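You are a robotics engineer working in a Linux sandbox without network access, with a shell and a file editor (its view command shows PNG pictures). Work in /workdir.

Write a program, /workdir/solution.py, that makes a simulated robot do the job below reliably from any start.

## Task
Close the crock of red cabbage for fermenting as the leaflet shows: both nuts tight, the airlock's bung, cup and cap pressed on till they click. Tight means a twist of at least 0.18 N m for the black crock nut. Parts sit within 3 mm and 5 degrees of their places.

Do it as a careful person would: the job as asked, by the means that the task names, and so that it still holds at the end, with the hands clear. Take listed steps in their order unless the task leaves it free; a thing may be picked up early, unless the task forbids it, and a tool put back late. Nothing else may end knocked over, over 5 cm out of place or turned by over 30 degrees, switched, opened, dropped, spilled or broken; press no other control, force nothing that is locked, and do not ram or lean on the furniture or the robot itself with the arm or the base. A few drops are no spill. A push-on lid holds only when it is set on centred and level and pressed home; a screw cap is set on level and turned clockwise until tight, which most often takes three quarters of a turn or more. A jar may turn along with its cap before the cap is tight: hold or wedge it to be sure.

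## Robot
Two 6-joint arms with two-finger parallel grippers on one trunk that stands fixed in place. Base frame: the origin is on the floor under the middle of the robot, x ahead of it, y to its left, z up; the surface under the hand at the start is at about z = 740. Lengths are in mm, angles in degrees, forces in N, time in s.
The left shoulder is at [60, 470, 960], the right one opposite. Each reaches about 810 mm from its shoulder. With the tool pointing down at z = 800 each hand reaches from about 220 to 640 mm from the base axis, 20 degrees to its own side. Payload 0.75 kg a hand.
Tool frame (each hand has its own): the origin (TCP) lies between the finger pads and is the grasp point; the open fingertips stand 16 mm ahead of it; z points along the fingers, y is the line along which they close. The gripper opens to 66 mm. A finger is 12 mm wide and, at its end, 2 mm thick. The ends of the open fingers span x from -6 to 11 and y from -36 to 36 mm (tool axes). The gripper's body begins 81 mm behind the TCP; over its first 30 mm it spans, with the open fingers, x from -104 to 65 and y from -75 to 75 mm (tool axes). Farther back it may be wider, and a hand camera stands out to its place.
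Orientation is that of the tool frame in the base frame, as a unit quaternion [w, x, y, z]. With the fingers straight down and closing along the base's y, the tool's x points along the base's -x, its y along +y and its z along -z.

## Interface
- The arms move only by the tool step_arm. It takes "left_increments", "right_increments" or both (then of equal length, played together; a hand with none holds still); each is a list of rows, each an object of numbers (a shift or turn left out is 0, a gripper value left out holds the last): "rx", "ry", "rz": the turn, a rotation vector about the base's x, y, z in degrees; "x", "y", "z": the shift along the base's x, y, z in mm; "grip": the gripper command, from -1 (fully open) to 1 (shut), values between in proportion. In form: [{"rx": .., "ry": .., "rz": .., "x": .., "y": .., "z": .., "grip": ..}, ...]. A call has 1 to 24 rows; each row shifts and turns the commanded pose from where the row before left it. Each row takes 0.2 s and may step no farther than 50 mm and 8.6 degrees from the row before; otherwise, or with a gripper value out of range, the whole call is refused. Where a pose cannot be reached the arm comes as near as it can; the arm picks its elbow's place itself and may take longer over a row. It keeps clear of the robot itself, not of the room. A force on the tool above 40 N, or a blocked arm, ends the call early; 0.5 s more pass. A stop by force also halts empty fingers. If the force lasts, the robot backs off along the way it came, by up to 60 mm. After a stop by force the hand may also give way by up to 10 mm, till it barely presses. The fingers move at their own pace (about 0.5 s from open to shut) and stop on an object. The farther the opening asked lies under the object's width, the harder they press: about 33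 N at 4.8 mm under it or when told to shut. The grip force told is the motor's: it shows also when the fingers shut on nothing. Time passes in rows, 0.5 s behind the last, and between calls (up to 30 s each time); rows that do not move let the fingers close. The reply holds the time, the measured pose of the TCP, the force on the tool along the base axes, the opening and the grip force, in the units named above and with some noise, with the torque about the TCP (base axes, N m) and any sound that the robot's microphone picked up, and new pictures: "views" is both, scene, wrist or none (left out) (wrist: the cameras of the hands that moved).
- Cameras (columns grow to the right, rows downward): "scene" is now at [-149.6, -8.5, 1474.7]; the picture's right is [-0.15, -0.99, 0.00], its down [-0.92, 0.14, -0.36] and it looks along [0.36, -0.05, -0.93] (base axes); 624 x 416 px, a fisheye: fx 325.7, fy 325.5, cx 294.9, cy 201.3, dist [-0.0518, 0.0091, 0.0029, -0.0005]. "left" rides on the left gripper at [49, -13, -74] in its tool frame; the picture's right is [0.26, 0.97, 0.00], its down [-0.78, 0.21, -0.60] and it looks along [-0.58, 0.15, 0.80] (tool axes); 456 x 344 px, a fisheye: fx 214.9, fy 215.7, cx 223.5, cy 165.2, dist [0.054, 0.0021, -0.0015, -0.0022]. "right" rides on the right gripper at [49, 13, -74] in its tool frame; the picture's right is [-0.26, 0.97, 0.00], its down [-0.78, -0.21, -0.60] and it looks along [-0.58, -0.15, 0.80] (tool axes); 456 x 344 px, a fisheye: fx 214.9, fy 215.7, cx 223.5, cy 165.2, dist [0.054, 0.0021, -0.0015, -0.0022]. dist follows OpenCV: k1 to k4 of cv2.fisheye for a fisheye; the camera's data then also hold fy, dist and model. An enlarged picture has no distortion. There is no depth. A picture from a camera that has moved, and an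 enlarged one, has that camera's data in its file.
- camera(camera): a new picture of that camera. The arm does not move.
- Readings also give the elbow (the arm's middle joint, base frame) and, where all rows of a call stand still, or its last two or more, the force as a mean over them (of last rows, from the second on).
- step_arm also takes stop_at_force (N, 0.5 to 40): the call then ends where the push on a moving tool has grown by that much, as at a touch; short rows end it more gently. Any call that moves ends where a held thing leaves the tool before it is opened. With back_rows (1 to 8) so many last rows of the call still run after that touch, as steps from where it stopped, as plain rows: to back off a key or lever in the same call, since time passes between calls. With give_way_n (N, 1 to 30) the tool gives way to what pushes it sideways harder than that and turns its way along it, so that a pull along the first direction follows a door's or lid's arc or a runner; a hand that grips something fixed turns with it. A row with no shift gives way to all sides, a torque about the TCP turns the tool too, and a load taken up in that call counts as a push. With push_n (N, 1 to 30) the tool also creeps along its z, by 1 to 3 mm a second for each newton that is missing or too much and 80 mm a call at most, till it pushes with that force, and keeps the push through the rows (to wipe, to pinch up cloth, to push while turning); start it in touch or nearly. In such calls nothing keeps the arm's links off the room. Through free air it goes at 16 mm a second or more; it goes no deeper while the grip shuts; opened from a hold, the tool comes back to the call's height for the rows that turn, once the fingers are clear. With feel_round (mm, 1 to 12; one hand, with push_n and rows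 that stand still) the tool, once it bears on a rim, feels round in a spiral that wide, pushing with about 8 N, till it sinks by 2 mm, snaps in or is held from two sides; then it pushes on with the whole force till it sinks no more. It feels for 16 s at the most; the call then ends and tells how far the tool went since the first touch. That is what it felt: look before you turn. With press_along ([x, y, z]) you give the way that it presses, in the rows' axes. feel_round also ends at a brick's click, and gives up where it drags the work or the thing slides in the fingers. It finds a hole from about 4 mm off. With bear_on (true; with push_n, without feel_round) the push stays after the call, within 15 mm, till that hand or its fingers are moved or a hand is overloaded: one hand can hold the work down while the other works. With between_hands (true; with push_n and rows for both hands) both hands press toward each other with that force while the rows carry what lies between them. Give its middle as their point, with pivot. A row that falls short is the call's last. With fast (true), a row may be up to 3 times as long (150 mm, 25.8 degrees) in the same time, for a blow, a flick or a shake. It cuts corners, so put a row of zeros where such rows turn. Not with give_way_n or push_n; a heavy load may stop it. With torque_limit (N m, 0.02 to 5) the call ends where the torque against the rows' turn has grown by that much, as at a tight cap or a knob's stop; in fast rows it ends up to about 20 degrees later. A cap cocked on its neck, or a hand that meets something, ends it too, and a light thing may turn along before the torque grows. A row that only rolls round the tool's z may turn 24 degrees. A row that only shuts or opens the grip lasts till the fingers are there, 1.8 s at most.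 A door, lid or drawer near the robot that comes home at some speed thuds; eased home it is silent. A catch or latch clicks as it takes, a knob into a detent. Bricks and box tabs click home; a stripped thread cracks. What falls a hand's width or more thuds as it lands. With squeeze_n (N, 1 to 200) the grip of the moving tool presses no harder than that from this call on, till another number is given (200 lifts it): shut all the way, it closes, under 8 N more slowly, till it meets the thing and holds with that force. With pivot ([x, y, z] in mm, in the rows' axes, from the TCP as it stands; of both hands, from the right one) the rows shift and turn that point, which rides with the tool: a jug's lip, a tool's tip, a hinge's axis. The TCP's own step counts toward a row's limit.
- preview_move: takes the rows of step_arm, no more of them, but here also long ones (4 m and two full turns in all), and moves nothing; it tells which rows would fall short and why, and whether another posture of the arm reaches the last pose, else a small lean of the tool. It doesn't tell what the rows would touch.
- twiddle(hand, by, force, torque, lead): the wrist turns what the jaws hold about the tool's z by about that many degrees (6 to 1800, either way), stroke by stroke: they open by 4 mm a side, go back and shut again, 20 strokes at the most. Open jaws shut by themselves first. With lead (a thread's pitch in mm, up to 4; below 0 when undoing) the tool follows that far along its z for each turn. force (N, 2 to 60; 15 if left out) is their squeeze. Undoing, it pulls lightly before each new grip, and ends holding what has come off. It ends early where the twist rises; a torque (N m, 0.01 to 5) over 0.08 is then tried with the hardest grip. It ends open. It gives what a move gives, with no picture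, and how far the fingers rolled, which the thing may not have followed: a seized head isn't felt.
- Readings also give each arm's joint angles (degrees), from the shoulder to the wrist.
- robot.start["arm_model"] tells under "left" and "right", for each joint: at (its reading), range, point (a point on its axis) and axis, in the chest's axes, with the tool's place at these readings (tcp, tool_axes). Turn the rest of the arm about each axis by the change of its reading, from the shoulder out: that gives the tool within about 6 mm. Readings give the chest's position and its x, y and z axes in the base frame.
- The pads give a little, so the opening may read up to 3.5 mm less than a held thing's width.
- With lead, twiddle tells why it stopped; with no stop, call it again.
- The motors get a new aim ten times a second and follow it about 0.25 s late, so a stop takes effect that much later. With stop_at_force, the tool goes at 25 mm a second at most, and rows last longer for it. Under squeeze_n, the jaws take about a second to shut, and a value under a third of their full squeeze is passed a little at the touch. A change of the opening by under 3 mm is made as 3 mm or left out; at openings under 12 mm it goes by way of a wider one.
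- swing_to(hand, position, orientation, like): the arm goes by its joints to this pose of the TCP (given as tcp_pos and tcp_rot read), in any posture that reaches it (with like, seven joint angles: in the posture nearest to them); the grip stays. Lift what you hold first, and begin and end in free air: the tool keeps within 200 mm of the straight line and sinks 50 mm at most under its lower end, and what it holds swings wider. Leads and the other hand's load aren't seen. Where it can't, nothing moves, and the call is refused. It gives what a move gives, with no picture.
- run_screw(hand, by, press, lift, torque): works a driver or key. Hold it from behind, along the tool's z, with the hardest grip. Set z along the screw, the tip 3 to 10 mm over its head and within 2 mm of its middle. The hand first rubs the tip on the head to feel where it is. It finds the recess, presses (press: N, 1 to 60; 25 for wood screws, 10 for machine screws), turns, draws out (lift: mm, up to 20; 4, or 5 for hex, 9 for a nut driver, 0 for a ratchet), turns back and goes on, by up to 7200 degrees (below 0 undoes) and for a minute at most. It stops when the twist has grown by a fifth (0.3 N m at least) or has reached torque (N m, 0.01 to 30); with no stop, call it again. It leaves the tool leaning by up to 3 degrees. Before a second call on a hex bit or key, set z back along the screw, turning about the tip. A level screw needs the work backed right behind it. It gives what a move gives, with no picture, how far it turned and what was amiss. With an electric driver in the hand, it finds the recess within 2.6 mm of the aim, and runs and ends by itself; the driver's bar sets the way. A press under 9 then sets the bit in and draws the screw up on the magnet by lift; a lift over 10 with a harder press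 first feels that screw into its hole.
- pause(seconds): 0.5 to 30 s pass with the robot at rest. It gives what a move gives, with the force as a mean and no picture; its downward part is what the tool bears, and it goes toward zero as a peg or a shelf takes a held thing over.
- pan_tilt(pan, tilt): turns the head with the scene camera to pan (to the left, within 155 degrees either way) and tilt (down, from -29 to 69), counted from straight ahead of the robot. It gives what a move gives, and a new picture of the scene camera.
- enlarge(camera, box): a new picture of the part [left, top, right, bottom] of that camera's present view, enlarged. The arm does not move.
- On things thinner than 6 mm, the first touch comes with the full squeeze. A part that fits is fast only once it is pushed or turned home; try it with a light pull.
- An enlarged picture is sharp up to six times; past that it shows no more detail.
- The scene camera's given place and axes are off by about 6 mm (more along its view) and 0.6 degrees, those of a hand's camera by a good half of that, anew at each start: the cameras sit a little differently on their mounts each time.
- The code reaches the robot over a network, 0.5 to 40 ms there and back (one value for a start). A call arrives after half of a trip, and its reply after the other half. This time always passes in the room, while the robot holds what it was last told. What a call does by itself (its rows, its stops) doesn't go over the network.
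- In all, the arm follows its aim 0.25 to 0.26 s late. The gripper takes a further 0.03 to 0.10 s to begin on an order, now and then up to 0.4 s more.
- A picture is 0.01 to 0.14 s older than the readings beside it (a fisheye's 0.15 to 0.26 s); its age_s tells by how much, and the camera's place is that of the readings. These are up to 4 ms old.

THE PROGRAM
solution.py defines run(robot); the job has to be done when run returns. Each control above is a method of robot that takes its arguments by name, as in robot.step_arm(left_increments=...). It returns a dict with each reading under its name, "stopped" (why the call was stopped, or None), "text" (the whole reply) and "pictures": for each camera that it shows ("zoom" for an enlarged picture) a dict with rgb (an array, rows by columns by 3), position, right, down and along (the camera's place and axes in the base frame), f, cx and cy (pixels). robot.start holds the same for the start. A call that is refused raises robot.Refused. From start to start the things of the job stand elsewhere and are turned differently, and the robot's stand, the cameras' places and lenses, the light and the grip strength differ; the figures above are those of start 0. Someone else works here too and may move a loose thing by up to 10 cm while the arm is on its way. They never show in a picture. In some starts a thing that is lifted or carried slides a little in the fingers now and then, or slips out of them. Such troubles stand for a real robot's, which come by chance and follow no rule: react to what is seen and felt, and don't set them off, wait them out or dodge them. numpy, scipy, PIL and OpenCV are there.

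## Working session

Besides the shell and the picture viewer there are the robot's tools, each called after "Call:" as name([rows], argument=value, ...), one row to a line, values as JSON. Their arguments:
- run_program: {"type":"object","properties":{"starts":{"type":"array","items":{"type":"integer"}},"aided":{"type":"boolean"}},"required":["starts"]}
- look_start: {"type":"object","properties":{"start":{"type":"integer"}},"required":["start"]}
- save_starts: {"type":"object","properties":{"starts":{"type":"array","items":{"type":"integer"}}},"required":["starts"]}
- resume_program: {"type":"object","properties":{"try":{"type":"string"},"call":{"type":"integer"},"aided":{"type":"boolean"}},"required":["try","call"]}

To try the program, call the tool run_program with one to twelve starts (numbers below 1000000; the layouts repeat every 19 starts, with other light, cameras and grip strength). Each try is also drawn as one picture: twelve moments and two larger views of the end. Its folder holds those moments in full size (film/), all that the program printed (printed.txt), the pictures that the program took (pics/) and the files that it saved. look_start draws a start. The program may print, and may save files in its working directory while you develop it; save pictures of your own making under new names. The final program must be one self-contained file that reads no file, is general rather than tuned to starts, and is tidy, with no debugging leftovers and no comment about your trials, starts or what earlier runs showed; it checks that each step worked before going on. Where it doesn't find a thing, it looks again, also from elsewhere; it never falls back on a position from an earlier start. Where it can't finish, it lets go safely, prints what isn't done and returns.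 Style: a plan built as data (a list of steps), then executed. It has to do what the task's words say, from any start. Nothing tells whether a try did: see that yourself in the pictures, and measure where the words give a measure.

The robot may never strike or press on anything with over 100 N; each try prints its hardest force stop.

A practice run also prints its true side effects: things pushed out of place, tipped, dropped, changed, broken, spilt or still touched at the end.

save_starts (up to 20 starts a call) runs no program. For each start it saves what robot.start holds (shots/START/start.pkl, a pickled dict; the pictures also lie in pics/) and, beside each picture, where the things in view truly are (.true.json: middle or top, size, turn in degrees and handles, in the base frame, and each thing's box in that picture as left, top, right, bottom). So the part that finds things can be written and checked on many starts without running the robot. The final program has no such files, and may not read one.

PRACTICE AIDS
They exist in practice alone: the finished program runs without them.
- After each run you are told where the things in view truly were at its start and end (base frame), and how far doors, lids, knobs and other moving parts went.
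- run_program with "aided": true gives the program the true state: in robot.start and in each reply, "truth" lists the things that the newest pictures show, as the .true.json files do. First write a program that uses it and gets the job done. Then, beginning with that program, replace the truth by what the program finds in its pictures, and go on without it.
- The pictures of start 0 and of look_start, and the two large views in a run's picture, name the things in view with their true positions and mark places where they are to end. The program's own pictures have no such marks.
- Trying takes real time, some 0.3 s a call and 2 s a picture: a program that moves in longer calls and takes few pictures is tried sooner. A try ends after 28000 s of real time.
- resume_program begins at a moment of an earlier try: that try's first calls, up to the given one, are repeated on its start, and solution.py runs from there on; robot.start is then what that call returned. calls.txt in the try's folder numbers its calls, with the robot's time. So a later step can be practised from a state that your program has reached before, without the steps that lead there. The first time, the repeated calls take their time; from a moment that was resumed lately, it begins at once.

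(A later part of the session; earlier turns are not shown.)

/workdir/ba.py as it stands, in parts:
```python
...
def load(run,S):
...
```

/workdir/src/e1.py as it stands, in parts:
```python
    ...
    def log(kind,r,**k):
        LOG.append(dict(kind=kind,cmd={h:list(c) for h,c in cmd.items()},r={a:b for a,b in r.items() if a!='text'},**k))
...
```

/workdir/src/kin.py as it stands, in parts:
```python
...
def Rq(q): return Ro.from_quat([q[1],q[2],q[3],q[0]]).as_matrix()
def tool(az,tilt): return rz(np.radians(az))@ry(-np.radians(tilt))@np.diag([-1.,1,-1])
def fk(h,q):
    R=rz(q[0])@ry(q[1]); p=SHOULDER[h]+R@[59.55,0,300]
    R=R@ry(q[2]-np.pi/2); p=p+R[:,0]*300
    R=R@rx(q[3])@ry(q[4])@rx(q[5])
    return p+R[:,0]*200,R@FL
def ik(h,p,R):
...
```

```bash
cd /workdir && ls -la . src tmp runs && cat src/kin.py && cat src/vis.py
```

```text
.:
total 84
drwxr-xr-x  8 agent agent 4096 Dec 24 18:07 .
drwxr-xr-x 22 root  root  4096 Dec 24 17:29 ..
-rw-r--r--  1 agent agent 3175 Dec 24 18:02 ba.py
-rw-r--r--  1 agent agent 1089 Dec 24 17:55 dev.py
-rw-r--r--  1 agent agent 5175 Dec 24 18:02 gba.py
-rw-r--r--  1 agent agent 2018 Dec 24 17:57 kfit.py
-rw-r--r--  1 agent agent  725 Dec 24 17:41 mont.py
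drwxr-xr-x  2 agent agent 4096 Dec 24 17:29 pics
drwxr-xr-x 11 agent agent 4096 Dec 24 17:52 runs
drwxr-xr-x 21 agent agent 4096 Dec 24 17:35 shots
-rw-r--r--  1 agent agent 3284 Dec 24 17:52 solution.py
drwxr-xr-x  2 agent agent 4096 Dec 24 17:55 src
drwxr-xr-x  3 agent agent 4096 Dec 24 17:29 start0
-rw-r--r--  1 agent agent  525 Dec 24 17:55 t1.py
-rw-r--r--  1 agent agent  296 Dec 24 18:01 t2.py
-rw-r--r--  1 agent agent  906 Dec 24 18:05 t3.py
-rw-r--r--  1 agent agent 1650 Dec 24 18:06 t4.py
-rw-r--r--  1 agent agent 1261 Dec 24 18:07 t5.py
-rw-r--r--  1 agent agent  498 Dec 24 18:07 t6.py
drwxr-xr-x  2 agent agent 4096 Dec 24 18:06 tmp

runs:
total 44
drwxr-xr-x 11 agent agent 4096 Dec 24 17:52 .
drwxr-xr-x  8 agent agent 4096 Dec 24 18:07 ..
drwxr-xr-x  4 agent agent 4096 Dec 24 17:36 002_start0
drwxr-xr-x  4 agent agent 4096 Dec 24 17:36 003_start0
drwxr-xr-x  4 agent agent 4096 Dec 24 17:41 004_start0
drwxr-xr-x  4 agent agent 4096 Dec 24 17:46 005_start0
drwxr-xr-x  4 agent agent 4096 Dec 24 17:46 005_start7
drwxr-xr-x  4 agent agent 4096 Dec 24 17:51 006_start0
drwxr-xr-x  4 agent agent 4096 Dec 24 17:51 006_start7
drwxr-xr-x  4 agent agent 4096 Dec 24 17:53 007_start0
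drwxr-xr-x  4 agent agent 4096 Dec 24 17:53 007_start7

src:
total 40
drwxr-xr-x 2 agent agent  4096 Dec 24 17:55 .
drwxr-xr-x 8 agent agent  4096 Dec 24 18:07 ..
-rw-r--r-- 1 agent agent  2492 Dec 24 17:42 e1.py
-rw-r--r-- 1 agent agent  3258 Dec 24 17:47 e2.py
-rw-r--r-- 1 agent agent  2039 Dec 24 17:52 e3.py
-rw-r--r-- 1 agent agent  1245 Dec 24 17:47 kin.py
-rw-r--r-- 1 agent agent  2918 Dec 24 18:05 shapes.py
-rw-r--r-- 1 agent agent 10602 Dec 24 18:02 vis.py

tmp:
total 7464
drwxr-xr-x 2 agent agent    4096 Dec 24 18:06 .
drwxr-xr-x 8 agent agent    4096 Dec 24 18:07 ..
-rw-r--r-- 1 agent agent   40023 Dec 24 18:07 a.png
-rw-r--r-- 1 agent agent 1628802 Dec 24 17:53 b.png
-rw-r--r-- 1 agent agent 2749289 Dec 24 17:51 c0.png
-rw-r--r-- 1 agent agent 2948467 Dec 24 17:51 c7.png
-rw-r--r-- 1 agent agent   15424 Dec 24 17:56 cal0.pkl
-rw-r--r-- 1 agent agent   15424 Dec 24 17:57 cal7.pkl
-rw-r--r-- 1 agent agent   26369 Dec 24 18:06 gba.pkl
-rw-r--r-- 1 agent agent     388 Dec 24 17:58 k0left.pkl
-rw-r--r-- 1 agent agent     388 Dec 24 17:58 k0right.pkl
-rw-r--r-- 1 agent agent     388 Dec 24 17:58 k7left.pkl
-rw-r--r-- 1 agent agent     388 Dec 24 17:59 k7right.pkl
-rw-r--r-- 1 agent agent  183189 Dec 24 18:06 views.pkl
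import numpy as np
from scipy.spatial.transform import Rotation as Ro
SHOULDER={'left':np.array([60.,470,960]),'right':np.array([60.,-470,960])}
def rx(a): c,s=np.cos(a),np.sin(a); return np.array([[1,0,0],[0,c,-s],[0,s,c]])
def ry(a): c,s=np.cos(a),np.sin(a); return np.array([[c,0,s],[0,1,0],[-s,0,c]])
def rz(a): c,s=np.cos(a),np.sin(a); return np.array([[c,-s,0],[s,c,0],[0,0,1]])
FL=np.array([[0.,0,1],[0,1,0],[-1,0,0]])
def Rq(q): return Ro.from_quat([q[1],q[2],q[3],q[0]]).as_matrix()
def tool(az,tilt): return rz(np.radians(az))@ry(-np.radians(tilt))@np.diag([-1.,1,-1])
def fk(h,q):
    R=rz(q[0])@ry(q[1]); p=SHOULDER[h]+R@[59.55,0,300]
    R=R@ry(q[2]-np.pi/2); p=p+R[:,0]*300
    R=R@rx(q[3])@ry(q[4])@rx(q[5])
    return p+R[:,0]*200,R@FL
def ik(h,p,R):
    w=p-200*R[:,2]-SHOULDER[h]
    az=np.arctan2(w[1],w[0]); r=np.hypot(w[0],w[1]); d=np.linalg.norm(w); a=np.hypot(59.55,300)
    if d>a+300-1e-6: return None
    up=np.arctan2(w[2],r)+np.arccos((a*a+d*d-9e4)/(2*a*d))
    sh=np.arctan2(300,59.55)-up
    el=np.pi-np.arccos((a*a+9e4-d*d)/(600*a))+np.arctan2(59.55,300)
    M=(rz(az)@ry(sh+el-np.pi/2)).T@R@FL.T
    return np.array([az,sh,el,np.arctan2(M[1,0],-M[2,0]),np.arccos(np.clip(M[0,0],-1,1)),np.arctan2(M[0,1],M[0,2])])
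import cv2
from scipy.spatial import ConvexHull


def unit(v):
    return v / np.linalg.norm(v, axis=-1, keepdims=True)


def pose(R=np.eye(3), p=(0, 0, 0)):
    T = np.eye(4)
    T[:3, :3], T[:3, 3] = R, p
    return T


def carry(T, X):
    return np.asarray(X, float) @ T[:3, :3].T + T[:3, 3]


def nudge(d):
    """The small motion with shift d[:3] (mm) and rotation vector d[3:] (degrees)."""
    return pose(cv2.Rodrigues(np.radians(d[3:6]))[0], d[:3])


inv = np.linalg.inv


class Lathe:
    """A turned body. The profile (r, z) runs outward, up and inward again."""

    def __init__(self, profile, look, creases=(), at=(0, 0), clear=False):
        self.v = np.array(profile, float)
        self.look, self.creases, self.clear = look, creases, clear
        self.at = np.array([*at, 0.])
        self.d = np.diff(self.v, axis=0)
        self.n = unit(self.d)[:, ::-1] * [1, -1]

    def edges(self, eye, step):
        if self.look is None:
            return
        eye = eye - self.at
        for i in range(1, len(self.v) - 1):
            (r, z), n0, n1 = self.v[i], self.n[i - 1], self.n[i]
            a = np.linspace(0, 2 * np.pi, int(np.clip(6.3 * r / step, 20, 150)), endpoint=False) + i
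            out = np.c_[np.cos(a), np.sin(a), 0 * a]
            X = out * r + [0, 0, z]
            N0, N1 = out * n0[0] + [0, 0, n0[1]], out * n1[0] + [0, 0, n1[1]]
            s0, s1 = (N0 * (eye - X)).sum(1) > 0, (N1 * (eye - X)).sum(1) > 0
            T = np.c_[-out[:, 1], out[:, 0], 0 * a]
            if n0[0] * n1[1] - n0[1] * n1[0] > 0:
                k = s0 != s1
                yield X[k] + self.at, T[k], (N0 + N1)[k], self.look if n0[0] + n1[0] > 0 else ANY
            if i in self.creases:
                k = s0 & s1
                yield X[k] + self.at, T[k], (N0 + N1)[k], ANY
        for (r, z), d, n in zip(self.v, self.d, self.n):
            if n[0] < 0.7 or d[1] < 2.5:
                continue
            c = (r - n[1] * (eye[2] - z) / n[0]) / max(np.hypot(*eye[:2]), 1e-6)
            if abs(c) < 0.98:
                count = max(1, int(d[1] / step))
                t = (np.arange(count)[:, None] + 0.5) / count
                for a in np.arctan2(eye[1], eye[0]) + np.arccos(c) * np.array([1, -1]):
                    out = np.array([np.cos(a), np.sin(a), 0])
                    T = out * d[0] + [0, 0, d[1]]
                    yield (out * r + [0, 0, z] + t * T + self.at, unit(T) + 0 * t,
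                           out * n[0] + [0, 0, n[1]] + 0 * t, self.look)

    def hides(self, X, eye):
        if self.clear:
            return np.zeros(len(X), bool)
        X = X - self.at
        D = unit(eye - self.at - X)
        far = np.linalg.norm(eye - self.at - X, axis=1)[:, None]
        dd, xd, xx = [(a[:, :2] * b[:, :2]).sum(1)[:, None] for a, b in ((D, D), (X, D), (X, X))]
        slope = self.d[:, 0] / np.where(self.d[:, 1] == 0, 1e-4, self.d[:, 1])
        r0, r1 = self.v[:-1, 0] + slope * (X[:, 2:] - self.v[:-1, 1]), slope * D[:, 2:]
        a, b, c = dd - r1 * r1 + 1e-12, xd - r0 * r1, xx - r0 * r0
        disc = b * b - a * c
        hit = np.zeros(len(X), bool)
        for sign in (1, -1):
            t = (-b + sign * np.sqrt(np.maximum(disc, 0))) / a
            along = (X[:, 2:] + t * D[:, 2:] - self.v[:-1, 1]) / np.where(self.d[:, 1] == 0, 1e-4, self.d[:, 1])
            hit |= ((disc > 0) & (t > 0.5) & (t < far) & (along > 0) & (along < 1)).any(1)
        return hit


class Block:
    """A convex body, given by its corners."""

    def __init__(self, corners, look, beyond=0):
        self.v, self.look, self.beyond = np.array(corners, float), look, beyond
        hull = ConvexHull(self.v)
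        self.planes = np.unique(hull.equations.round(6), axis=0)
        self.sides = []
        for f, near in enumerate(hull.neighbors):
            for g in near[near > f]:
                n0, n1 = hull.equations[f, :3], hull.equations[g, :3]
                if n0 @ n1 < 0.99999:
                    i, j = set(hull.simplices[f]) & set(hull.simplices[g])
                    self.sides.append((self.v[i], self.v[j], n0, n1))

    def edges(self, eye, step):
        for a, b, n0, n1 in self.sides if self.look is not None else ():
            count = int(np.linalg.norm(b - a) / step)
            if count and (n0 @ (eye - a) > 0) != (n1 @ (eye - a) > 0):
                t = (np.arange(count)[:, None] + 0.5) / count
                t = t[np.linalg.norm((a + t * (b - a))[:, :2], axis=1) >= self.beyond]
                yield a + t * (b - a), unit(b - a) + 0 * t, n0 + n1 + 0 * t, self.look

    def hides(self, X, eye):
        gap, rate = X @ self.planes[:, :3].T + self.planes[:, 3], unit(eye - X) @ self.planes[:, :3].T
        t = -gap / np.where(np.abs(rate) < 1e-9, 1e-9, rate)
        enter, leave = np.where(rate < 0, t, 0).max(1), np.where(rate >= 0, t, 1e9).min(1)
        return (leave > enter + 0.05) & (leave > 0.5) & (enter < np.linalg.norm(eye - X, axis=1))


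def box(x, y, z, look=None, beyond=0):
    return Block([(a, b, c) for a in x for b in y for c in z], look, beyond)


# How a material stands out from what lies behind it, in (log brightness, red - green, blue - green).
ANY, WHITE, BLACK, RED, BLUE, WOOD, STONE = range(7)
CONTRAST = np.array([[0, 0, 0], [1.2, 0, 2], [-1.3, 0, 0], [0, 2.5, 0], [0, -1.8, 2.2], [0.25, 4, -1.5], [0, 4, 4]])


def features(rgb):
    total = rgb.sum(-1) + 30
    return np.stack([np.log(total), (rgb[..., 0] - rgb[..., 1]) / total, (rgb[..., 2] - rgb[..., 1]) / total], -1)


def strength(change, look):
    """How much a change of features, from outside to inside, looks like an edge of that material."""
    signed = (change * CONTRAST[look][:, None]).sum(-1)
    plain = np.linalg.norm(change * [0.9, 2.5, 2.5], axis=-1)
    return np.where((look == ANY)[:, None], plain, np.maximum(signed, 0))


class Picture:
    """An enlarged picture; T is the camera's pose as the robot tells it."""

    def __init__(self, data):
        self.rgb = np.asarray(data['rgb'], np.float32)
        axes = np.array([data['right'], data['down'], data['along']]).T
        self.T = pose(Ro.from_matrix(axes).as_matrix(), data['position'])
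        self.f, self.c = data['f'], np.array([data['cx'], data['cy']]) + CENTRE_SHIFT
        self.size, self.slopes = len(self.rgb), {}

    def slope(self, blur):
        if blur not in self.slopes:
            F = cv2.GaussianBlur(features(cv2.GaussianBlur(self.rgb, (0, 0), 0.8)), (0, 0), blur)
            self.slopes[blur] = [2.5 * blur * np.gradient(F, axis=k) for k in (1, 0)]
        return self.slopes[blur]

    def pixel(self, X):
        return X[..., :2] / np.maximum(X[..., 2:], 1e-3) * self.f + self.c

    def ray(self, uv):
        xy = (np.asarray(uv, float) - self.c) / self.f
        return np.concatenate([xy, np.ones_like(xy[..., :1])], -1)

    def sample(self, uv, image=None):
        uv = uv.astype(np.float32)
        return cv2.remap(self.rgb if image is None else image, uv[..., 0], uv[..., 1], cv2.INTER_LINEAR,
                         borderMode=cv2.BORDER_REPLICATE)


CENTRE_SHIFT = -0.5


class Outline:
    """The edge points of a shape that a picture should show; `where` is the shape's pose in the camera."""

    def __init__(self, pic, shape, where, others=(), spacing=7):
        eye = inv(where)[:3, 3]
        step = max(spacing * np.linalg.norm(eye) / pic.f, 0.8)
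        found = [e for body in shape for e in body.edges(eye, step) if len(e[0])]
        X, T, N = [np.concatenate([e[i] for e in found] + [np.zeros((0, 3))]) for i in range(3)]
        look = np.concatenate([np.full(len(e[0]), e[3]) for e in found] + [np.zeros(0, int)])
        out = unit(np.cross(T, eye - X))
        out *= np.sign((out * N).sum(1, keepdims=True) + 1e-9)
        P = carry(where, X)
        uv = pic.pixel(P)
        keep = (P[:, 2] > 15) & (uv > 3).all(1) & (uv < pic.size - 4).all(1)
        for body in shape:
            keep[keep] = ~body.hides((X + 0.12 * out)[keep], eye)
        for other, at in others:
            back = inv(at)
            for body in other:
                keep[keep] = ~body.hides(carry(back @ where, (X + 0.3 * out)[keep]), back[:3, 3])
        self.pic, self.X, self.look, self.uv = pic, X[keep], look[keep], uv[keep]
        self.t = unit(pic.pixel(carry(where, (X + 0.05 * T)[keep])) - self.uv)
        self.n = self.t[:, ::-1] * [1, -1]
        self.n *= np.sign(((pic.pixel(carry(where, (X + 0.05 * out)[keep])) - self.uv) * self.n).sum(1, keepdims=True))
        self.scale = pic.f / P[keep, 2]

    def search(self, reach):
        """Finds, across each edge point, up to three likely edges within `reach` pixels."""
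        s = np.arange(-int(reach) - 3, int(reach) + 4)
        line = self.uv[:, None] + s[:, None] * self.n[:, None]
        rgb = sum(self.pic.sample(line + k * self.t[:, None]) for k in (-2, -0.7, 0.7, 2)) / 4
        F = features(rgb)
        power = strength(F[:, :-4] + F[:, 1:-3] - F[:, 3:-1] - F[:, 4:], self.look) / 2
        sharp = np.linalg.norm(rgb[:, :-4] + 2 * rgb[:, 1:-3] - 2 * rgb[:, 3:-1] - rgb[:, 4:], axis=-1)
        a, b, c = sharp[:, :-2], sharp[:, 1:-1], sharp[:, 2:]
        power = np.where((b > a) & (b >= c) & (b > 12), power[:, 1:-1], 0)
        best = np.argsort(-power, 1)[:, :3]
        rows = np.arange(len(best))[:, None]
        self.offset = (s[3:-3] + (a - c) / np.minimum(2 * (a - 2 * b + c), -1e-6))[rows, best]
        self.trust = np.clip((power[rows, best] - 0.04) / 0.2, 0, 1)

    def score(self, wheres, blur, most=120):
        """For each of many poses, how many of the edge points would lie on edges."""
        k = np.linspace(0, len(self.X) - 1, min(most, len(self.X))).astype(int)
        if not len(k):
            return np.zeros(len(wheres))
        uv = self.pic.pixel(self.X[k] @ wheres[:, :3, :3].transpose(0, 2, 1) + wheres[:, None, :3, 3]).swapaxes(0, 1)
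        gx, gy = [self.pic.sample(uv, g) for g in self.pic.slope(blur)]
        power = strength(-gx * self.n[k, :1, None] - gy * self.n[k, 1:, None], self.look[k])
        inside = (uv > 0).all(-1) & (uv < self.pic.size).all(-1)
        return (power / (power + 0.3) * inside).sum(0) * len(self.X) / len(k)

    def shift(self, where):
        return ((self.pic.pixel(carry(where, self.X)) - self.uv) * self.n).sum(1)

    def match(self, shift, slack):
        """The misses (pixels) to the likeliest edges, and their weights."""
        miss = self.offset - shift[:, None]
        weight = self.trust / (1 + (miss / slack) ** 2) ** 2
        rows, best = np.arange(len(miss)), weight.argmax(1)
        return miss[rows, best], weight[rows, best]
```

```bash
cd /workdir && cat src/shapes.py && cat dev.py && cat kfit.py && cat src/e3.py
```

```text
def make_shapes(D):
    g=lambda k,v:D.setdefault(k,v)
    S={}
    R,ro,ri=g('rim_r',78.),g('lip_ro',65.),g('crock_ri',61.)
    z0,z1,z2=g('rim_z0',92.),g('rim_z1',101.),g('lip_z',106.5)
    sx,sr=g('stud_x',95.),g('stud_r',3.)
    c,c2,c3=g('rim_c',.5),.5,.05
    S['crock']=[Lathe([(0,0),(70,0),(73,3),(73,z0)],None),
        Lathe([(72,z0),(R-c,z0),(R,z0+c),(R,z1-c),(R-c,z1),(ro,z1),(ro,z2-c2),(ro-c2,z2),(ri+c3,z2),(ri,z2-c3),(ri,g('glaze_z',91.)),(ri,50),(0,50)],WHITE,creases=(10,))]
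    for s in(1,-1):
        S['crock']+=[box((s*68,s*g('br_x',106.)),(-g('br_w',9.),D['br_w']),(g('br_z0',78.),g('br_z1',88.)),ANY,79),Lathe([(sr,D['br_z1']),(sr,g('stud_z',133.)-1.5),(sr-1.2,D['stud_z']),(0,D['stud_z'])],ANY,at=(s*sx,0))]
    r=g('stem_r',9.)
    S['press']=[Lathe([(0,0),(57.5,0),(58,.5),(58,g('disc_z',5.)-.5),(57.5,D['disc_z']),(0,D['disc_z'])],WHITE),Lathe([(r,D['disc_z']),(r,40),(r-2,42),(0,42)],ANY)]
    r=g('w_ri',10.);c=g('w_c',1.5)
    S['weight']=[Lathe([(r,0),(27-c,0),(27,c),(27,24-c),(27-c,24),(r,24),(r,0)],STONE)]
    r=g('g_ri',67.);h=g('g_h',9.);c=g('g_c',1.);R=g('g_r',77.)
    S['gasket']=[Lathe([(r,0),(R-c,0),(R,c),(R,h-c),(R-c,h),(r,h),(r,0),(r+1,0)],RED)]
    h=g('lid_h',10.);r=g('boss_r',23.);ri=g('boss_ri',12.);w=g('ear_w',14.);hr=g('ear_hole',4.)
    S['lid']=[Lathe([(ri,0),(78-g('lid_c',1.),0),(78,D['lid_c']),(78,h-D['lid_c']),(78-D['lid_c'],h),(r,h)],WOOD),Lathe([(r,h),(r,28-g('boss_c',1.5)),(r-D['boss_c'],28),(ri,28),(ri,0)],ANY,creases=(3,))]
    for s in(1,-1):
        S['lid']+=[box((s*70,s*g('ear_x',110.)),(-w,w),(0,g('ear_h',10.)),WOOD,79),Lathe([(hr+2,D['ear_h']+.05),(hr,D['ear_h']+.05),(hr,0)],ANY,creases=(1,),at=(s*sx,0),clear=True)]
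    r=g('nut_r',14.8);z=g('nut_z',5.);r2=g('nut_r2',9.);ri=g('nut_ri',3.3)
    S['nut']=[Lathe([(ri,0),(r2,0),(r2,z),(r-1,z),(r,z+1),(r,17),(r-1,18),(ri,18),(ri,0)],BLACK,creases=(7,))]
    r=g('bung_r',11.);z=g('bung_z',12.);ri=g('bung_ri',5.5);c=g('bung_c',2.)
    S['bung']=[Lathe([(ri,0),(r-c,0),(r,c),(r,z),(17-g('bung_c2',1.),z),(17,z+D['bung_c2']),(17,24-D['bung_c2']),(17-D['bung_c2'],24),(ri,24),(ri,0)],BLUE,creases=(8,))]
    r=g('cup_r',19.);z=16;a=g('fl_z0',52.);b=g('fl_z1',55.);sr=5
    S['cup']=[Lathe([(0,0),(sr-1,0),(sr,1),(sr,z),(r,z),(r,a),(22,a),(22,b),(g('cup_r2',19.),b),(D['cup_r2'],62),(r-2,62),(r-2,z+3),(0,z+3)],WHITE)]
    c=g('fl_c',1.5)
    S['float']=[Lathe([(0,0),(11,0),(11,38-c),(11-c,38),(0,38)],WHITE)]
    c=g('cap_c',1.5)
    S['cap']=[Lathe([(0,0),(23,0),(23,21-c),(23-c,21),(0,21)],RED)]
    r=g('hold_ri',6.)
    S['holder']=[box((-24,24),(-24,24),(0,21),WOOD),Lathe([(r+2,21.05),(r,21.05),(r,5)],ANY,creases=(1,),clear=True)]
    return S
def finger(s,w,D):
    g=lambda k,v:D.setdefault(k,v)
    return Block([(x,s*(y+w/2),z) for x,y,z in [(-6,0,16),(6,0,16),(-6,2,16),(6,2,16),(28,2,-45),(-24,2,-45),(28,28,-45),(-24,28,-45),(32,2,-70),(-24,2,-70),(32,28,-70),(-24,28,-70)]],None)
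import sys,pickle,glob,json,time
sys.path.insert(0,'/workdir')
exec(open('/workdir/src/kin.py').read());exec(open('/workdir/src/vis.py').read());exec(open('/workdir/src/shapes.py').read())
from mont import mont
np.set_printoptions(precision=2,suppress=True,linewidth=170)
MOUNT={}
def mounts(st):
    return {h:inv(pose(Rq(st[h+'_tcp_rot']),st[h+'_tcp_pos']))@Picture(st['pictures'][h]).T for h in('left','right')}
def kind(n): return n.split()[-1]
def truth_poses(T,S):
    out=[]
    for t in T:
        k=kind(t['name'])
        if k not in S or t['tilt']>2: continue
        out.append([k,pose(rz(np.radians(t['yaw'])),[t['centre'][0],t['centre'][1],t['foot_top_z'][0]])])
    return out
def draw(pic,outs,up=2,found=False):
    im=cv2.resize(pic.rgb.astype(np.uint8),None,fx=up,fy=up,interpolation=cv2.INTER_CUBIC)
    for o in outs:
        w=o.match(np.zeros(len(o.uv)),1.5)[1] if hasattr(o,'offset') else np.ones(len(o.uv))
        for p,k in zip((o.uv+.5)*up-.5,w): cv2.circle(im,(int(p[0]*16),int(p[1]*16)),18,(0,255,255) if k>.3 else (255,0,255),-1,cv2.LINE_AA,4)
    return im
from ba import *
from scipy.optimize import least_squares
def err(A,B):
    E=inv(A)@B;return np.r_[E[:3,3],Ro.from_matrix(E[:3,:3]).as_rotvec(degrees=True)]
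def qof(v): 
    T=v['pic'].T@inv(v['mount']);return ik(v['cam'],T[:3,3],T[:3,:3])
def chain(h,q):
    R=rz(q[0]);o=[SHOULDER[h]]*2;ax=[R[:,2],R[:,1]]
    R=R@ry(q[1]);p=SHOULDER[h]+R@[59.55,0,300];o.append(p);ax.append(R[:,1])
    R=R@ry(q[2]-np.pi/2);p=p+R[:,0]*300;o+=[p]*3;ax.append(R[:,0])
    R=R@rx(q[3]);ax.append(R[:,1]);R=R@ry(q[4]);ax.append(R[:,0]);R=R@rx(q[5])
    return np.array(o),np.array(ax),R
def grav(h,q):
    o,ax,R=chain(h,q)
    ms=[(1,.79,o[1]+(o[2]-o[1])*.7),(2,.32,o[2]+ax[3]*105),(3,.41,o[2]+ax[3]*250),(4,.115,o[4]+ax[5]*47),(5,.68,o[4]+R@[108,0,22])]
    return np.array([sum(np.cross((c-o[j])/1000,[0,0,-9.81*m])@ax[j] for k,m,c in ms if k>=j) for j in range(6)])
def model(h,q,x,mount,mode,sg=None):
    g=grav(h,q);dq=x[:6].copy()
    if mode>0: dq+=x[12:18]*g
    if mode>1: dq+=x[18:24]*np.tanh(g/.03)
    if mode>2: dq+=x[24:30]*sg
    p,R=fk(h,q+np.radians(dq));return pose(R,p)@mount@nudge(x[6:12])
def kfit(W,h,mode):
    pr=np.r_[[4]*6,[3]*3,[.4]*3,[.5]*3,[3]*3,[1]*12]
    for v in W:
        v['qq']=qof(v);v['sg']=np.clip((ik(h,*v['cmd'][h])-v['qq'])*200,-1,1)
    f=lambda x:np.r_[np.concatenate([err(model(h,v['qq'],x,v['mount'],mode,v['sg']),v['T'])/[.7,.7,.7,.2,.2,.2] for v in W]),x/pr]
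    r=least_squares(f,np.zeros(30),loss='soft_l1');res=r.fun[:-30].reshape(-1,6)*[.7,.7,.7,.2,.2,.2]
    return r.x,res
if __name__=='__main__':
  S=make_shapes({})
  for s in (0,7):
    V,things=load(f'runs/005_start{s}',S)
    for v,T,q in zip(V,*pickle.load(open(f'tmp/cal{s}.pkl','rb'))): v['T']=T;v['q']=q
    for h in('left','right'):
        W=[v for v in V if v['cam']==h and v['q']>.42]
        for mode in(0,1,3):
            x,res=kfit(W,h,mode);print(s,h,len(W),mode,'mad',1.48*np.median(abs(res),0));print(x.reshape(5,6)[:mode+2])
            if mode==1: X=x
        pickle.dump(X,open(f'tmp/k{s}{h}.pkl','wb'))
import pickle
def run(robot):
    LOG=[]
    cmd={h:[np.array(robot.start[h+'_tcp_pos']),Rq(robot.start[h+'_tcp_rot'])] for h in('left','right')}
    def log(kind,r,**k):
        LOG.append(dict(kind=kind,cmd={h:list(c) for h,c in cmd.items()},r={a:b for a,b in r.items() if a!='text'},**k))
    def go(h,p,R=None,hold=0,**k):
        p=np.array(p,float);R=cmd[h][1] if R is None else R
        d=p-cmd[h][0];w=Ro.from_matrix(R@cmd[h][1].T).as_rotvec(degrees=True)
        n=max(1,int(np.ceil(max(np.linalg.norm(d)/30,np.linalg.norm(w)/7))))
        rows=[dict(zip(('x','y','z','rx','ry','rz'),map(float,np.r_[d,w]/n)))]*n+[{'x':0}]*hold
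        while rows:
            r=robot.step_arm(**{h+'_increments':rows[:24]},**k); rows=rows[24:]
        cmd[h]=[p,R]; log('move',r,h=h)
        if r['stopped']: print(r['stopped'])
    def zoom(c,b,tag=''): log('zoom',robot.enlarge(camera=c,box=[int(v) for v in b]),cam=c,tag=tag)
    log('start',robot.start)
    go('left',[420,330,1150],tool(-10,60)); go('right',[420,-330,1150],tool(10,60))
    for g in (-1,-0.5,0,0.5,0.8,1,-1):
        r=robot.step_arm(left_increments=[{'grip':g},{'x':0},{'x':0}],right_increments=[{'grip':g},{'x':0},{'x':0}]); log('grip',r,g=g)
        print(g,r['left_gripper_width'],r['right_gripper_width'],r['left_grip_force'])
        if g in(-1,0,1):
            for h in cmd: zoom(h,[118,60,338,280],'f'); 
    log('scene',robot.pan_tilt(pan=0,tilt=30))
    go('right',[300,-430,1080],tool(20,10))
    cam=LOG[-2]['r']['pictures']['scene']
    def px(pic,P):
        v=np.array([pic['right'],pic['down'],pic['along']])@(np.array(P)-pic['position']);th=np.arctan2(np.hypot(v[0],v[1]),v[2]);k=pic['dist']
        return np.array([pic['cx'],pic['cy']])+pic['f']*th*(1+k[0]*th**2+k[1]*th**4)*v[:2]/np.hypot(v[0],v[1])
    p=np.array([420,0,1200.])
    for roll in (0,-45,-90,-135):
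        R=tool(-90,90)@rz(np.radians(roll))
        go('left',p,R); u=px(cam,p-R[:,2]*70); zoom('scene',[u[0]-60,u[1]-60,u[0]+60,u[1]+60],'side')
    pickle.dump(LOG,open('log.pkl','wb'))
```

View /workdir/start0/pics/000_scene.png

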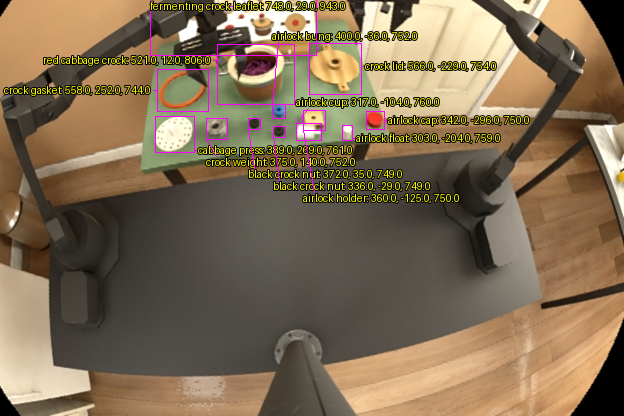

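```bash
cd /workdir && cat t5.py && cat src/e1.py | head -50 && python3 -c "
import json;d=json.load(open('shots/0/pics/000_scene.true.json'));print(type(d));
T=d if isinstance(d,list) else d[list(d)[0]]
print(json.dumps(d)[:1500])
import pickle;L=pickle.load(open('runs/007_start0/log.pkl','rb'));print([ (k,v) for k,v in L[1]['r'].items() if k not in('pictures','truth')])
s=pickle.load(open('shots/0/start.pkl','rb'));print(s['arm_model']['left']);print(s['text'][:1500])
"
```

```text
from kfit import *
im=np.full((800,1500,3),255,np.uint8);row=0
for s in(0,7):
  for h in('left','right'):
    A=[]
    for run in('005','006'):
        L=pickle.load(open(f'runs/{run}_start{s}/log.pkl','rb'));prev=None
        for l in L:
            if l['kind']=='move' and l['h']==h:
                q=ik(h,np.array(l['r'][h+'_tcp_pos']),Rq(l['r'][h+'_tcp_rot']));qc=ik(h,*l['cmd'][h])
                if q is None or qc is None: prev=None;continue
                if prev is not None:
                    d=prev[1][0]-l['cmd'][h][0];w=Ro.from_matrix(prev[1][1]@l['cmd'][h][1].T).as_rotvec()
                    qb=ik(h,l['cmd'][h][0]+d*.1,Ro.from_rotvec(w*.1).as_matrix()@l['cmd'][h][1])
                    if qb is not None: A.append(np.r_[np.degrees(qc-q),np.degrees(qc-qb),grav(h,q)])
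                prev=(q,l['cmd'][h])
    A=np.array(A)
    for j in range(6):
        cx,cy=125+250*j,100+200*row
        for k in(-1,0,1): cv2.line(im,(cx-110,cy+k*50),(cx+110,cy+k*50),(200,200,200))
        for a in A: cv2.circle(im,(int(cx+35*np.clip(a[6+j],-3,3)),int(cy-50*np.clip(a[j],-1.9,1.9))),2,(0,0,0),-1)
    print(s,h,[(round(np.median(A[A[:,6+j]>.5,j]),2),round(np.median(A[A[:,6+j]<-.5,j]),2)) for j in range(6)])
    row+=1
cv2.imwrite('tmp/a.png',im)
import pickle
def run(robot):
    LOG=[]
    cmd={h:[np.array(robot.start[h+'_tcp_pos']),Rq(robot.start[h+'_tcp_rot'])] for h in('left','right')}
    def log(kind,r,**k):
        LOG.append(dict(kind=kind,cmd={h:list(c) for h,c in cmd.items()},r={a:b for a,b in r.items() if a!='text'},**k))
    def go(h,p,R=None,hold=0,**k):
        p=np.array(p,float);R=cmd[h][1] if R is None else R
        d=p-cmd[h][0];w=Ro.from_matrix(R@cmd[h][1].T).as_rotvec(degrees=True)
        n=max(1,int(np.ceil(max(np.linalg.norm(d)/30,np.linalg.norm(w)/7))))
        rows=[dict(zip(('x','y','z','rx','ry','rz'),map(float,np.r_[d,w]/n)))]*n+[{'x':0}]*hold
        while rows:
            r=robot.step_arm(**{h+'_increments':rows[:24]},**k); rows=rows[24:]
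        cmd[h]=[p,R]; log('move',r,h=h)
        if r['stopped']: print(r['stopped'])
    def zoom(c,b,tag=''): log('zoom',robot.enlarge(camera=c,box=[int(v) for v in b]),cam=c,tag=tag)
    log('start',robot.start)
    park={'left':([300,430,1080],tool(-20,10)),'right':([300,-430,1080],tool(20,10))}
    for h in park: go(h,*park[h])
    log('scene',robot.pan_tilt(pan=0,tilt=50))
    T={t['name']+str(i):t for i,t in enumerate(LOG[-1]['r']['truth'])}
    pic=LOG[-1]['r']['pictures']['scene']
    def px(pic,P):
        v=np.array([pic['right'],pic['down'],pic['along']])@(np.array(P)-pic['position']);th=np.arctan2(np.hypot(v[0],v[1]),v[2]);k=pic['dist']
        return np.array([pic['cx'],pic['cy']])+pic['f']*th*(1+k[0]*th**2+k[1]*th**4)*v[:2]/np.hypot(v[0],v[1])
    zoom('scene',[160,80,430,350],'all')
    for n,t in T.items():
        if 'leaflet' in n or 'size' not in t: continue
        u=px(pic,t['centre']); s=max(30,t['size'][0]*0.22); zoom('scene',[u[0]-s,u[1]-s,u[0]+s,u[1]+s],n)
    rng=np.random.default_rng(1)
    for h,sg in (('left',1),('right',-1)):
        k=0
        while k<36:
            tgt=np.array([rng.uniform(400,540),sg*rng.uniform(-60,260),770])
            d=tgt-SHOULDER[h]; az=np.degrees(np.arctan2(d[1],d[0]))+rng.uniform(-65,65); R=tool(az+rng.uniform(-10,10),rng.uniform(-5,40))@rx(np.radians(rng.uniform(-10,10)))
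            look=R@np.array([-0.33,0.08*sg,0.94]); z=rng.uniform(915,1010)
            p=tgt-look*(z-770)/-look[2]
            q=ik(h,p,R)
            if q is None or q[2]<np.radians(32) or q[2]>np.radians(150) or q[4]<np.radians(20) or p[0]>540 or p[0]<230: continue
            go(h,p,R,hold=1); zoom(h,[98,0,358,230],'cal'); k+=1
        go(h,*park[h])
    pickle.dump(LOG,open('log.pkl','wb'))
<class 'dict'>
{"time_s": 0.0, "things": [{"name": "red cabbage crock", "centre": [521.0, 12.0, 806.0], "size": [212.0, 156.0, 133.0], "yaw": -88.0, "tilt": 0, "foot_top_z": [740.0, 873.0], "box": [217, 44, 294, 104]}, {"name": "cabbage press", "centre": [389.0, 269.0, 761.0], "size": [116.0, 116.0, 42.0], "yaw": 71.0, "tilt": 0, "foot_top_z": [740.0, 782.0], "box": [155, 116, 194, 152]}, {"name": "crock weight", "centre": [375.0, 140.0, 752.0], "size": [54.0, 54.0, 24.0], "yaw": 174.0, "tilt": 0, "foot_top_z": [740.0, 764.0], "box": [206, 118, 227, 139]}, {"name": "crock gasket", "centre": [558.0, 252.0, 744.0], "size": [154.0, 154.0, 9.0], "yaw": -90.0, "tilt": 0, "foot_top_z": [740.0, 749.0], "box": [157, 69, 208, 111]}, {"name": "crock lid", "centre": [566.0, -229.0, 754.0], "size": [220.0, 156.0, 28.0], "yaw": 4.0, "tilt": 0, "foot_top_z": [740.0, 768.0], "box": [309, 43, 361, 94]}, {"name": "airlock float", "centre": [303.0, -204.0, 759.0], "size": [22.0, 22.0, 38.0], "yaw": 47.0, "tilt": 0, "foot_top_z": [740.0, 778.0], "box": [342, 125, 352, 140]}, {"name": "black crock nut", "centre": [372.0, 35.0, 749.0], "size": [30.0, 30.0, 18.0], "yaw": -126.0, "tilt": 0, "foot_top_z": [740.0, 758.0], "box": [248, 118, 260, 129]}, {"name": "black crock nut", "centre": [336.0, -29.0, 749.0], "size": [30.0, 30.0, 18.0], "yaw": 49.0, "tilt": 0, "foot_top_z": [740.0, 758.0], "box": [273,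 126, 285, 137]}, {"name": "airlock bung", "centre": [400.0, -36.0, 752.0], "size": [34.0, 34.0, 24.0], "yaw": 12
[('stopped', None), ('t', 2.8), ('left_tcp_pos', [423.3, 326.9, 1150.8]), ('left_tcp_rot', [0.491, 0.08, 0.866, -0.047]), ('left_force', [4.5, -4.2, 2.7]), ('left_ft_torque', [0.1, 0.15, 0.1]), ('left_gripper_width', 66.1), ('left_grip_force', 0.1), ('left_joint angles', [29.6, -25.5, 0.0, 116.1, -28.7, 35.3, 34.2]), ('left_elbow', [-6.1, 507.0, 1256.2]), ('right_tcp_pos', [372.9, -246.7, 1064.1]), ('right_tcp_rot', [-0.004, -0.001, 1.0, -0.003]), ('right_force', [2.3, 1.4, 2.6]), ('right_ft_torque', [-0.13, 0.18, -0.01]), ('right_gripper_width', 66.1), ('right_grip_force', 0.1), ('right_joint angles', [35.6, 5.2, 0.0, 82.8, 0.0, 92.6, 35.4]), ('right_elbow', [130.0, -420.1, 1253.0]), ("left joints allow a turn about the tool's z of", [210.0, -140.0]), ('chest position', [-0.0, -0.1, 959.9]), ('chest axes', [[1.0, 0.0, 0.0], [0.0, 1.0, 0.0], [0.0, 0.0, 1.0]]), ('head pan, tilt', [-8.4, 68.8])]
{'at': [53.69, 25.47, 0.0, 68.82, 0.11, 86.53, 53.51], 'range': [[-175.0, 175.0], [-104.0, 70.0], [0.0, 0.0], [2.0, 178.0], [-175.0, 175.0], [-105.0, 126.0], [-175.0, 175.0]], 'point': [[60.0, 470.0, -48.1], [60.0, 470.0, 0.0], [60.0, 470.0, 0.0], [168.2, 322.7, 245.3], [286.3, 162.0, 230.3], [345.4, 81.7, 222.9], [344.4, 82.8, 118.1]], 'axis': [[0.0, 0.0, -1.0], [0.8058, 0.5922, 0.0], [0.0, 0.0, 0.0], [0.8058, 0.5922, 0.0], [-0.5906, 0.8035, 0.0746], [0.8057, 0.5923, -0.0019], [0.0099, -0.0102, 0.9999]], 'slides': [False, False, False, False, False, False, False], 'tcp': [343.5, 83.7, 23.1], 'tool_axes': [[-1.0, 0.0021, 0.0091], [0.0021, 0.9999, 0.0102], [-0.0091, 0.0102, -0.9999]]}
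t: 0.0
left_tcp_pos: [343.4, 83.6, 983.2]
left_tcp_rot: [-0.004, 0.001, 1.0, 0.005]
left_force: [0.4, -0.1, 1.2]
left_ft_torque: [-0.05, -0.01, -0.02]
left_gripper_width: 66.1
left_grip_force: 0.1
left_joint angles: [53.7, 25.5, 0.0, 68.8, 0.1, 86.5, 53.5]
left_elbow: [167.9, 323.0, 1205.0]
right_tcp_pos: [372.5, -246.9, 1064.4]
right_tcp_rot: [-0.004, -0.001, 1.0, -0.003]
right_force: [-0.3, 0.3, -0.1]
right_ft_torque: [0.0, 0.01, -0.02]
right_gripper_width: 66.1
right_grip_force: 0.1
right_joint angles: [35.6, 5.2, 0.0, 82.7, 0.0, 92.8, 35.4]
right_elbow: [130.9, -420.0, 1252.8]
chest position: [-0.0, -0.1, 959.9]
chest axes: [[1.0, 0.0, 0.0], [0.0, 1.0, 0.0], [0.0, 0.0, 1.0]]
head pan, tilt: [-8.4, 68.8]
```

```bash
cd /workdir && cat > src/e4.py <<'EOF'
import pickle
def run(robot):
    LOG=[];H=('left','right')
    cmd={h:[np.array(robot.start[h+'_tcp_pos']),Rq(robot.start[h+'_tcp_rot'])] for h in H}
    def log(kind,r,**k):
        LOG.append(dict(kind=kind,cmd={h:list(c) for h,c in cmd.items()},r={a:b for a,b in r.items() if a not in('pictures','truth')},**k))
    def go(T,hold=0,tag='',**k):
        rows={}
        D={h:np.r_[T[h][0]-cmd[h][0],Ro.from_matrix(T[h][1]@cmd[h][1].T).as_rotvec(degrees=True)] for h in H}
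        n=max(max(1,int(np.ceil(max(np.linalg.norm(d[:3])/30,np.linalg.norm(d[3:])/7)))) for d in D.values())
        r=robot.step_arm(**{h+'_increments':[dict(zip(('x','y','z','rx','ry','rz'),map(float,D[h]/n)))]*n+[{'x':0}]*hold for h in H},**k)
        for h in H: cmd[h]=list(T[h])
        log('move',r,tag=tag)
        if r['stopped']: print(r['stopped'])
    log('start',robot.start)
    T0={'left':(np.array([480,150,1000.]),tool(-37,25)),'right':(np.array([400,-200,950.]),tool(38,0))}
    go(T0)
    for i in range(3): log('pause',robot.pause(seconds=[.5,3,20][i]))
    q0={h:ik(h,*T0[h]) for h in H}
    path=np.r_[np.arange(1,8),np.arange(6,-8,-1),np.arange(-6,1)]*.45
    for a in path:
        go({h:fk(h,q0[h]+np.radians(a*np.array([.5,1,1,1,1,1]))) for h in H},tag='all')
    for j in range(6):
        for a in (3,1.5,0,-1.5,-3,0):
            go({h:fk(h,q0[h]+np.radians(a*np.eye(6)[j])) for h in H},tag=j)
    rng=np.random.default_rng(0)
    for i in range(40):
        go({h:fk(h,q0[h]+np.radians(rng.uniform(-1,1,6)*[3,4,4,5,5,8])) for h in H},tag='rnd',hold=2*(i%2))
    pickle.dump(LOG,open('log.pkl','wb'))
EOF
cat src/kin.py src/e4.py > solution.py
```

```text
(no output)
```

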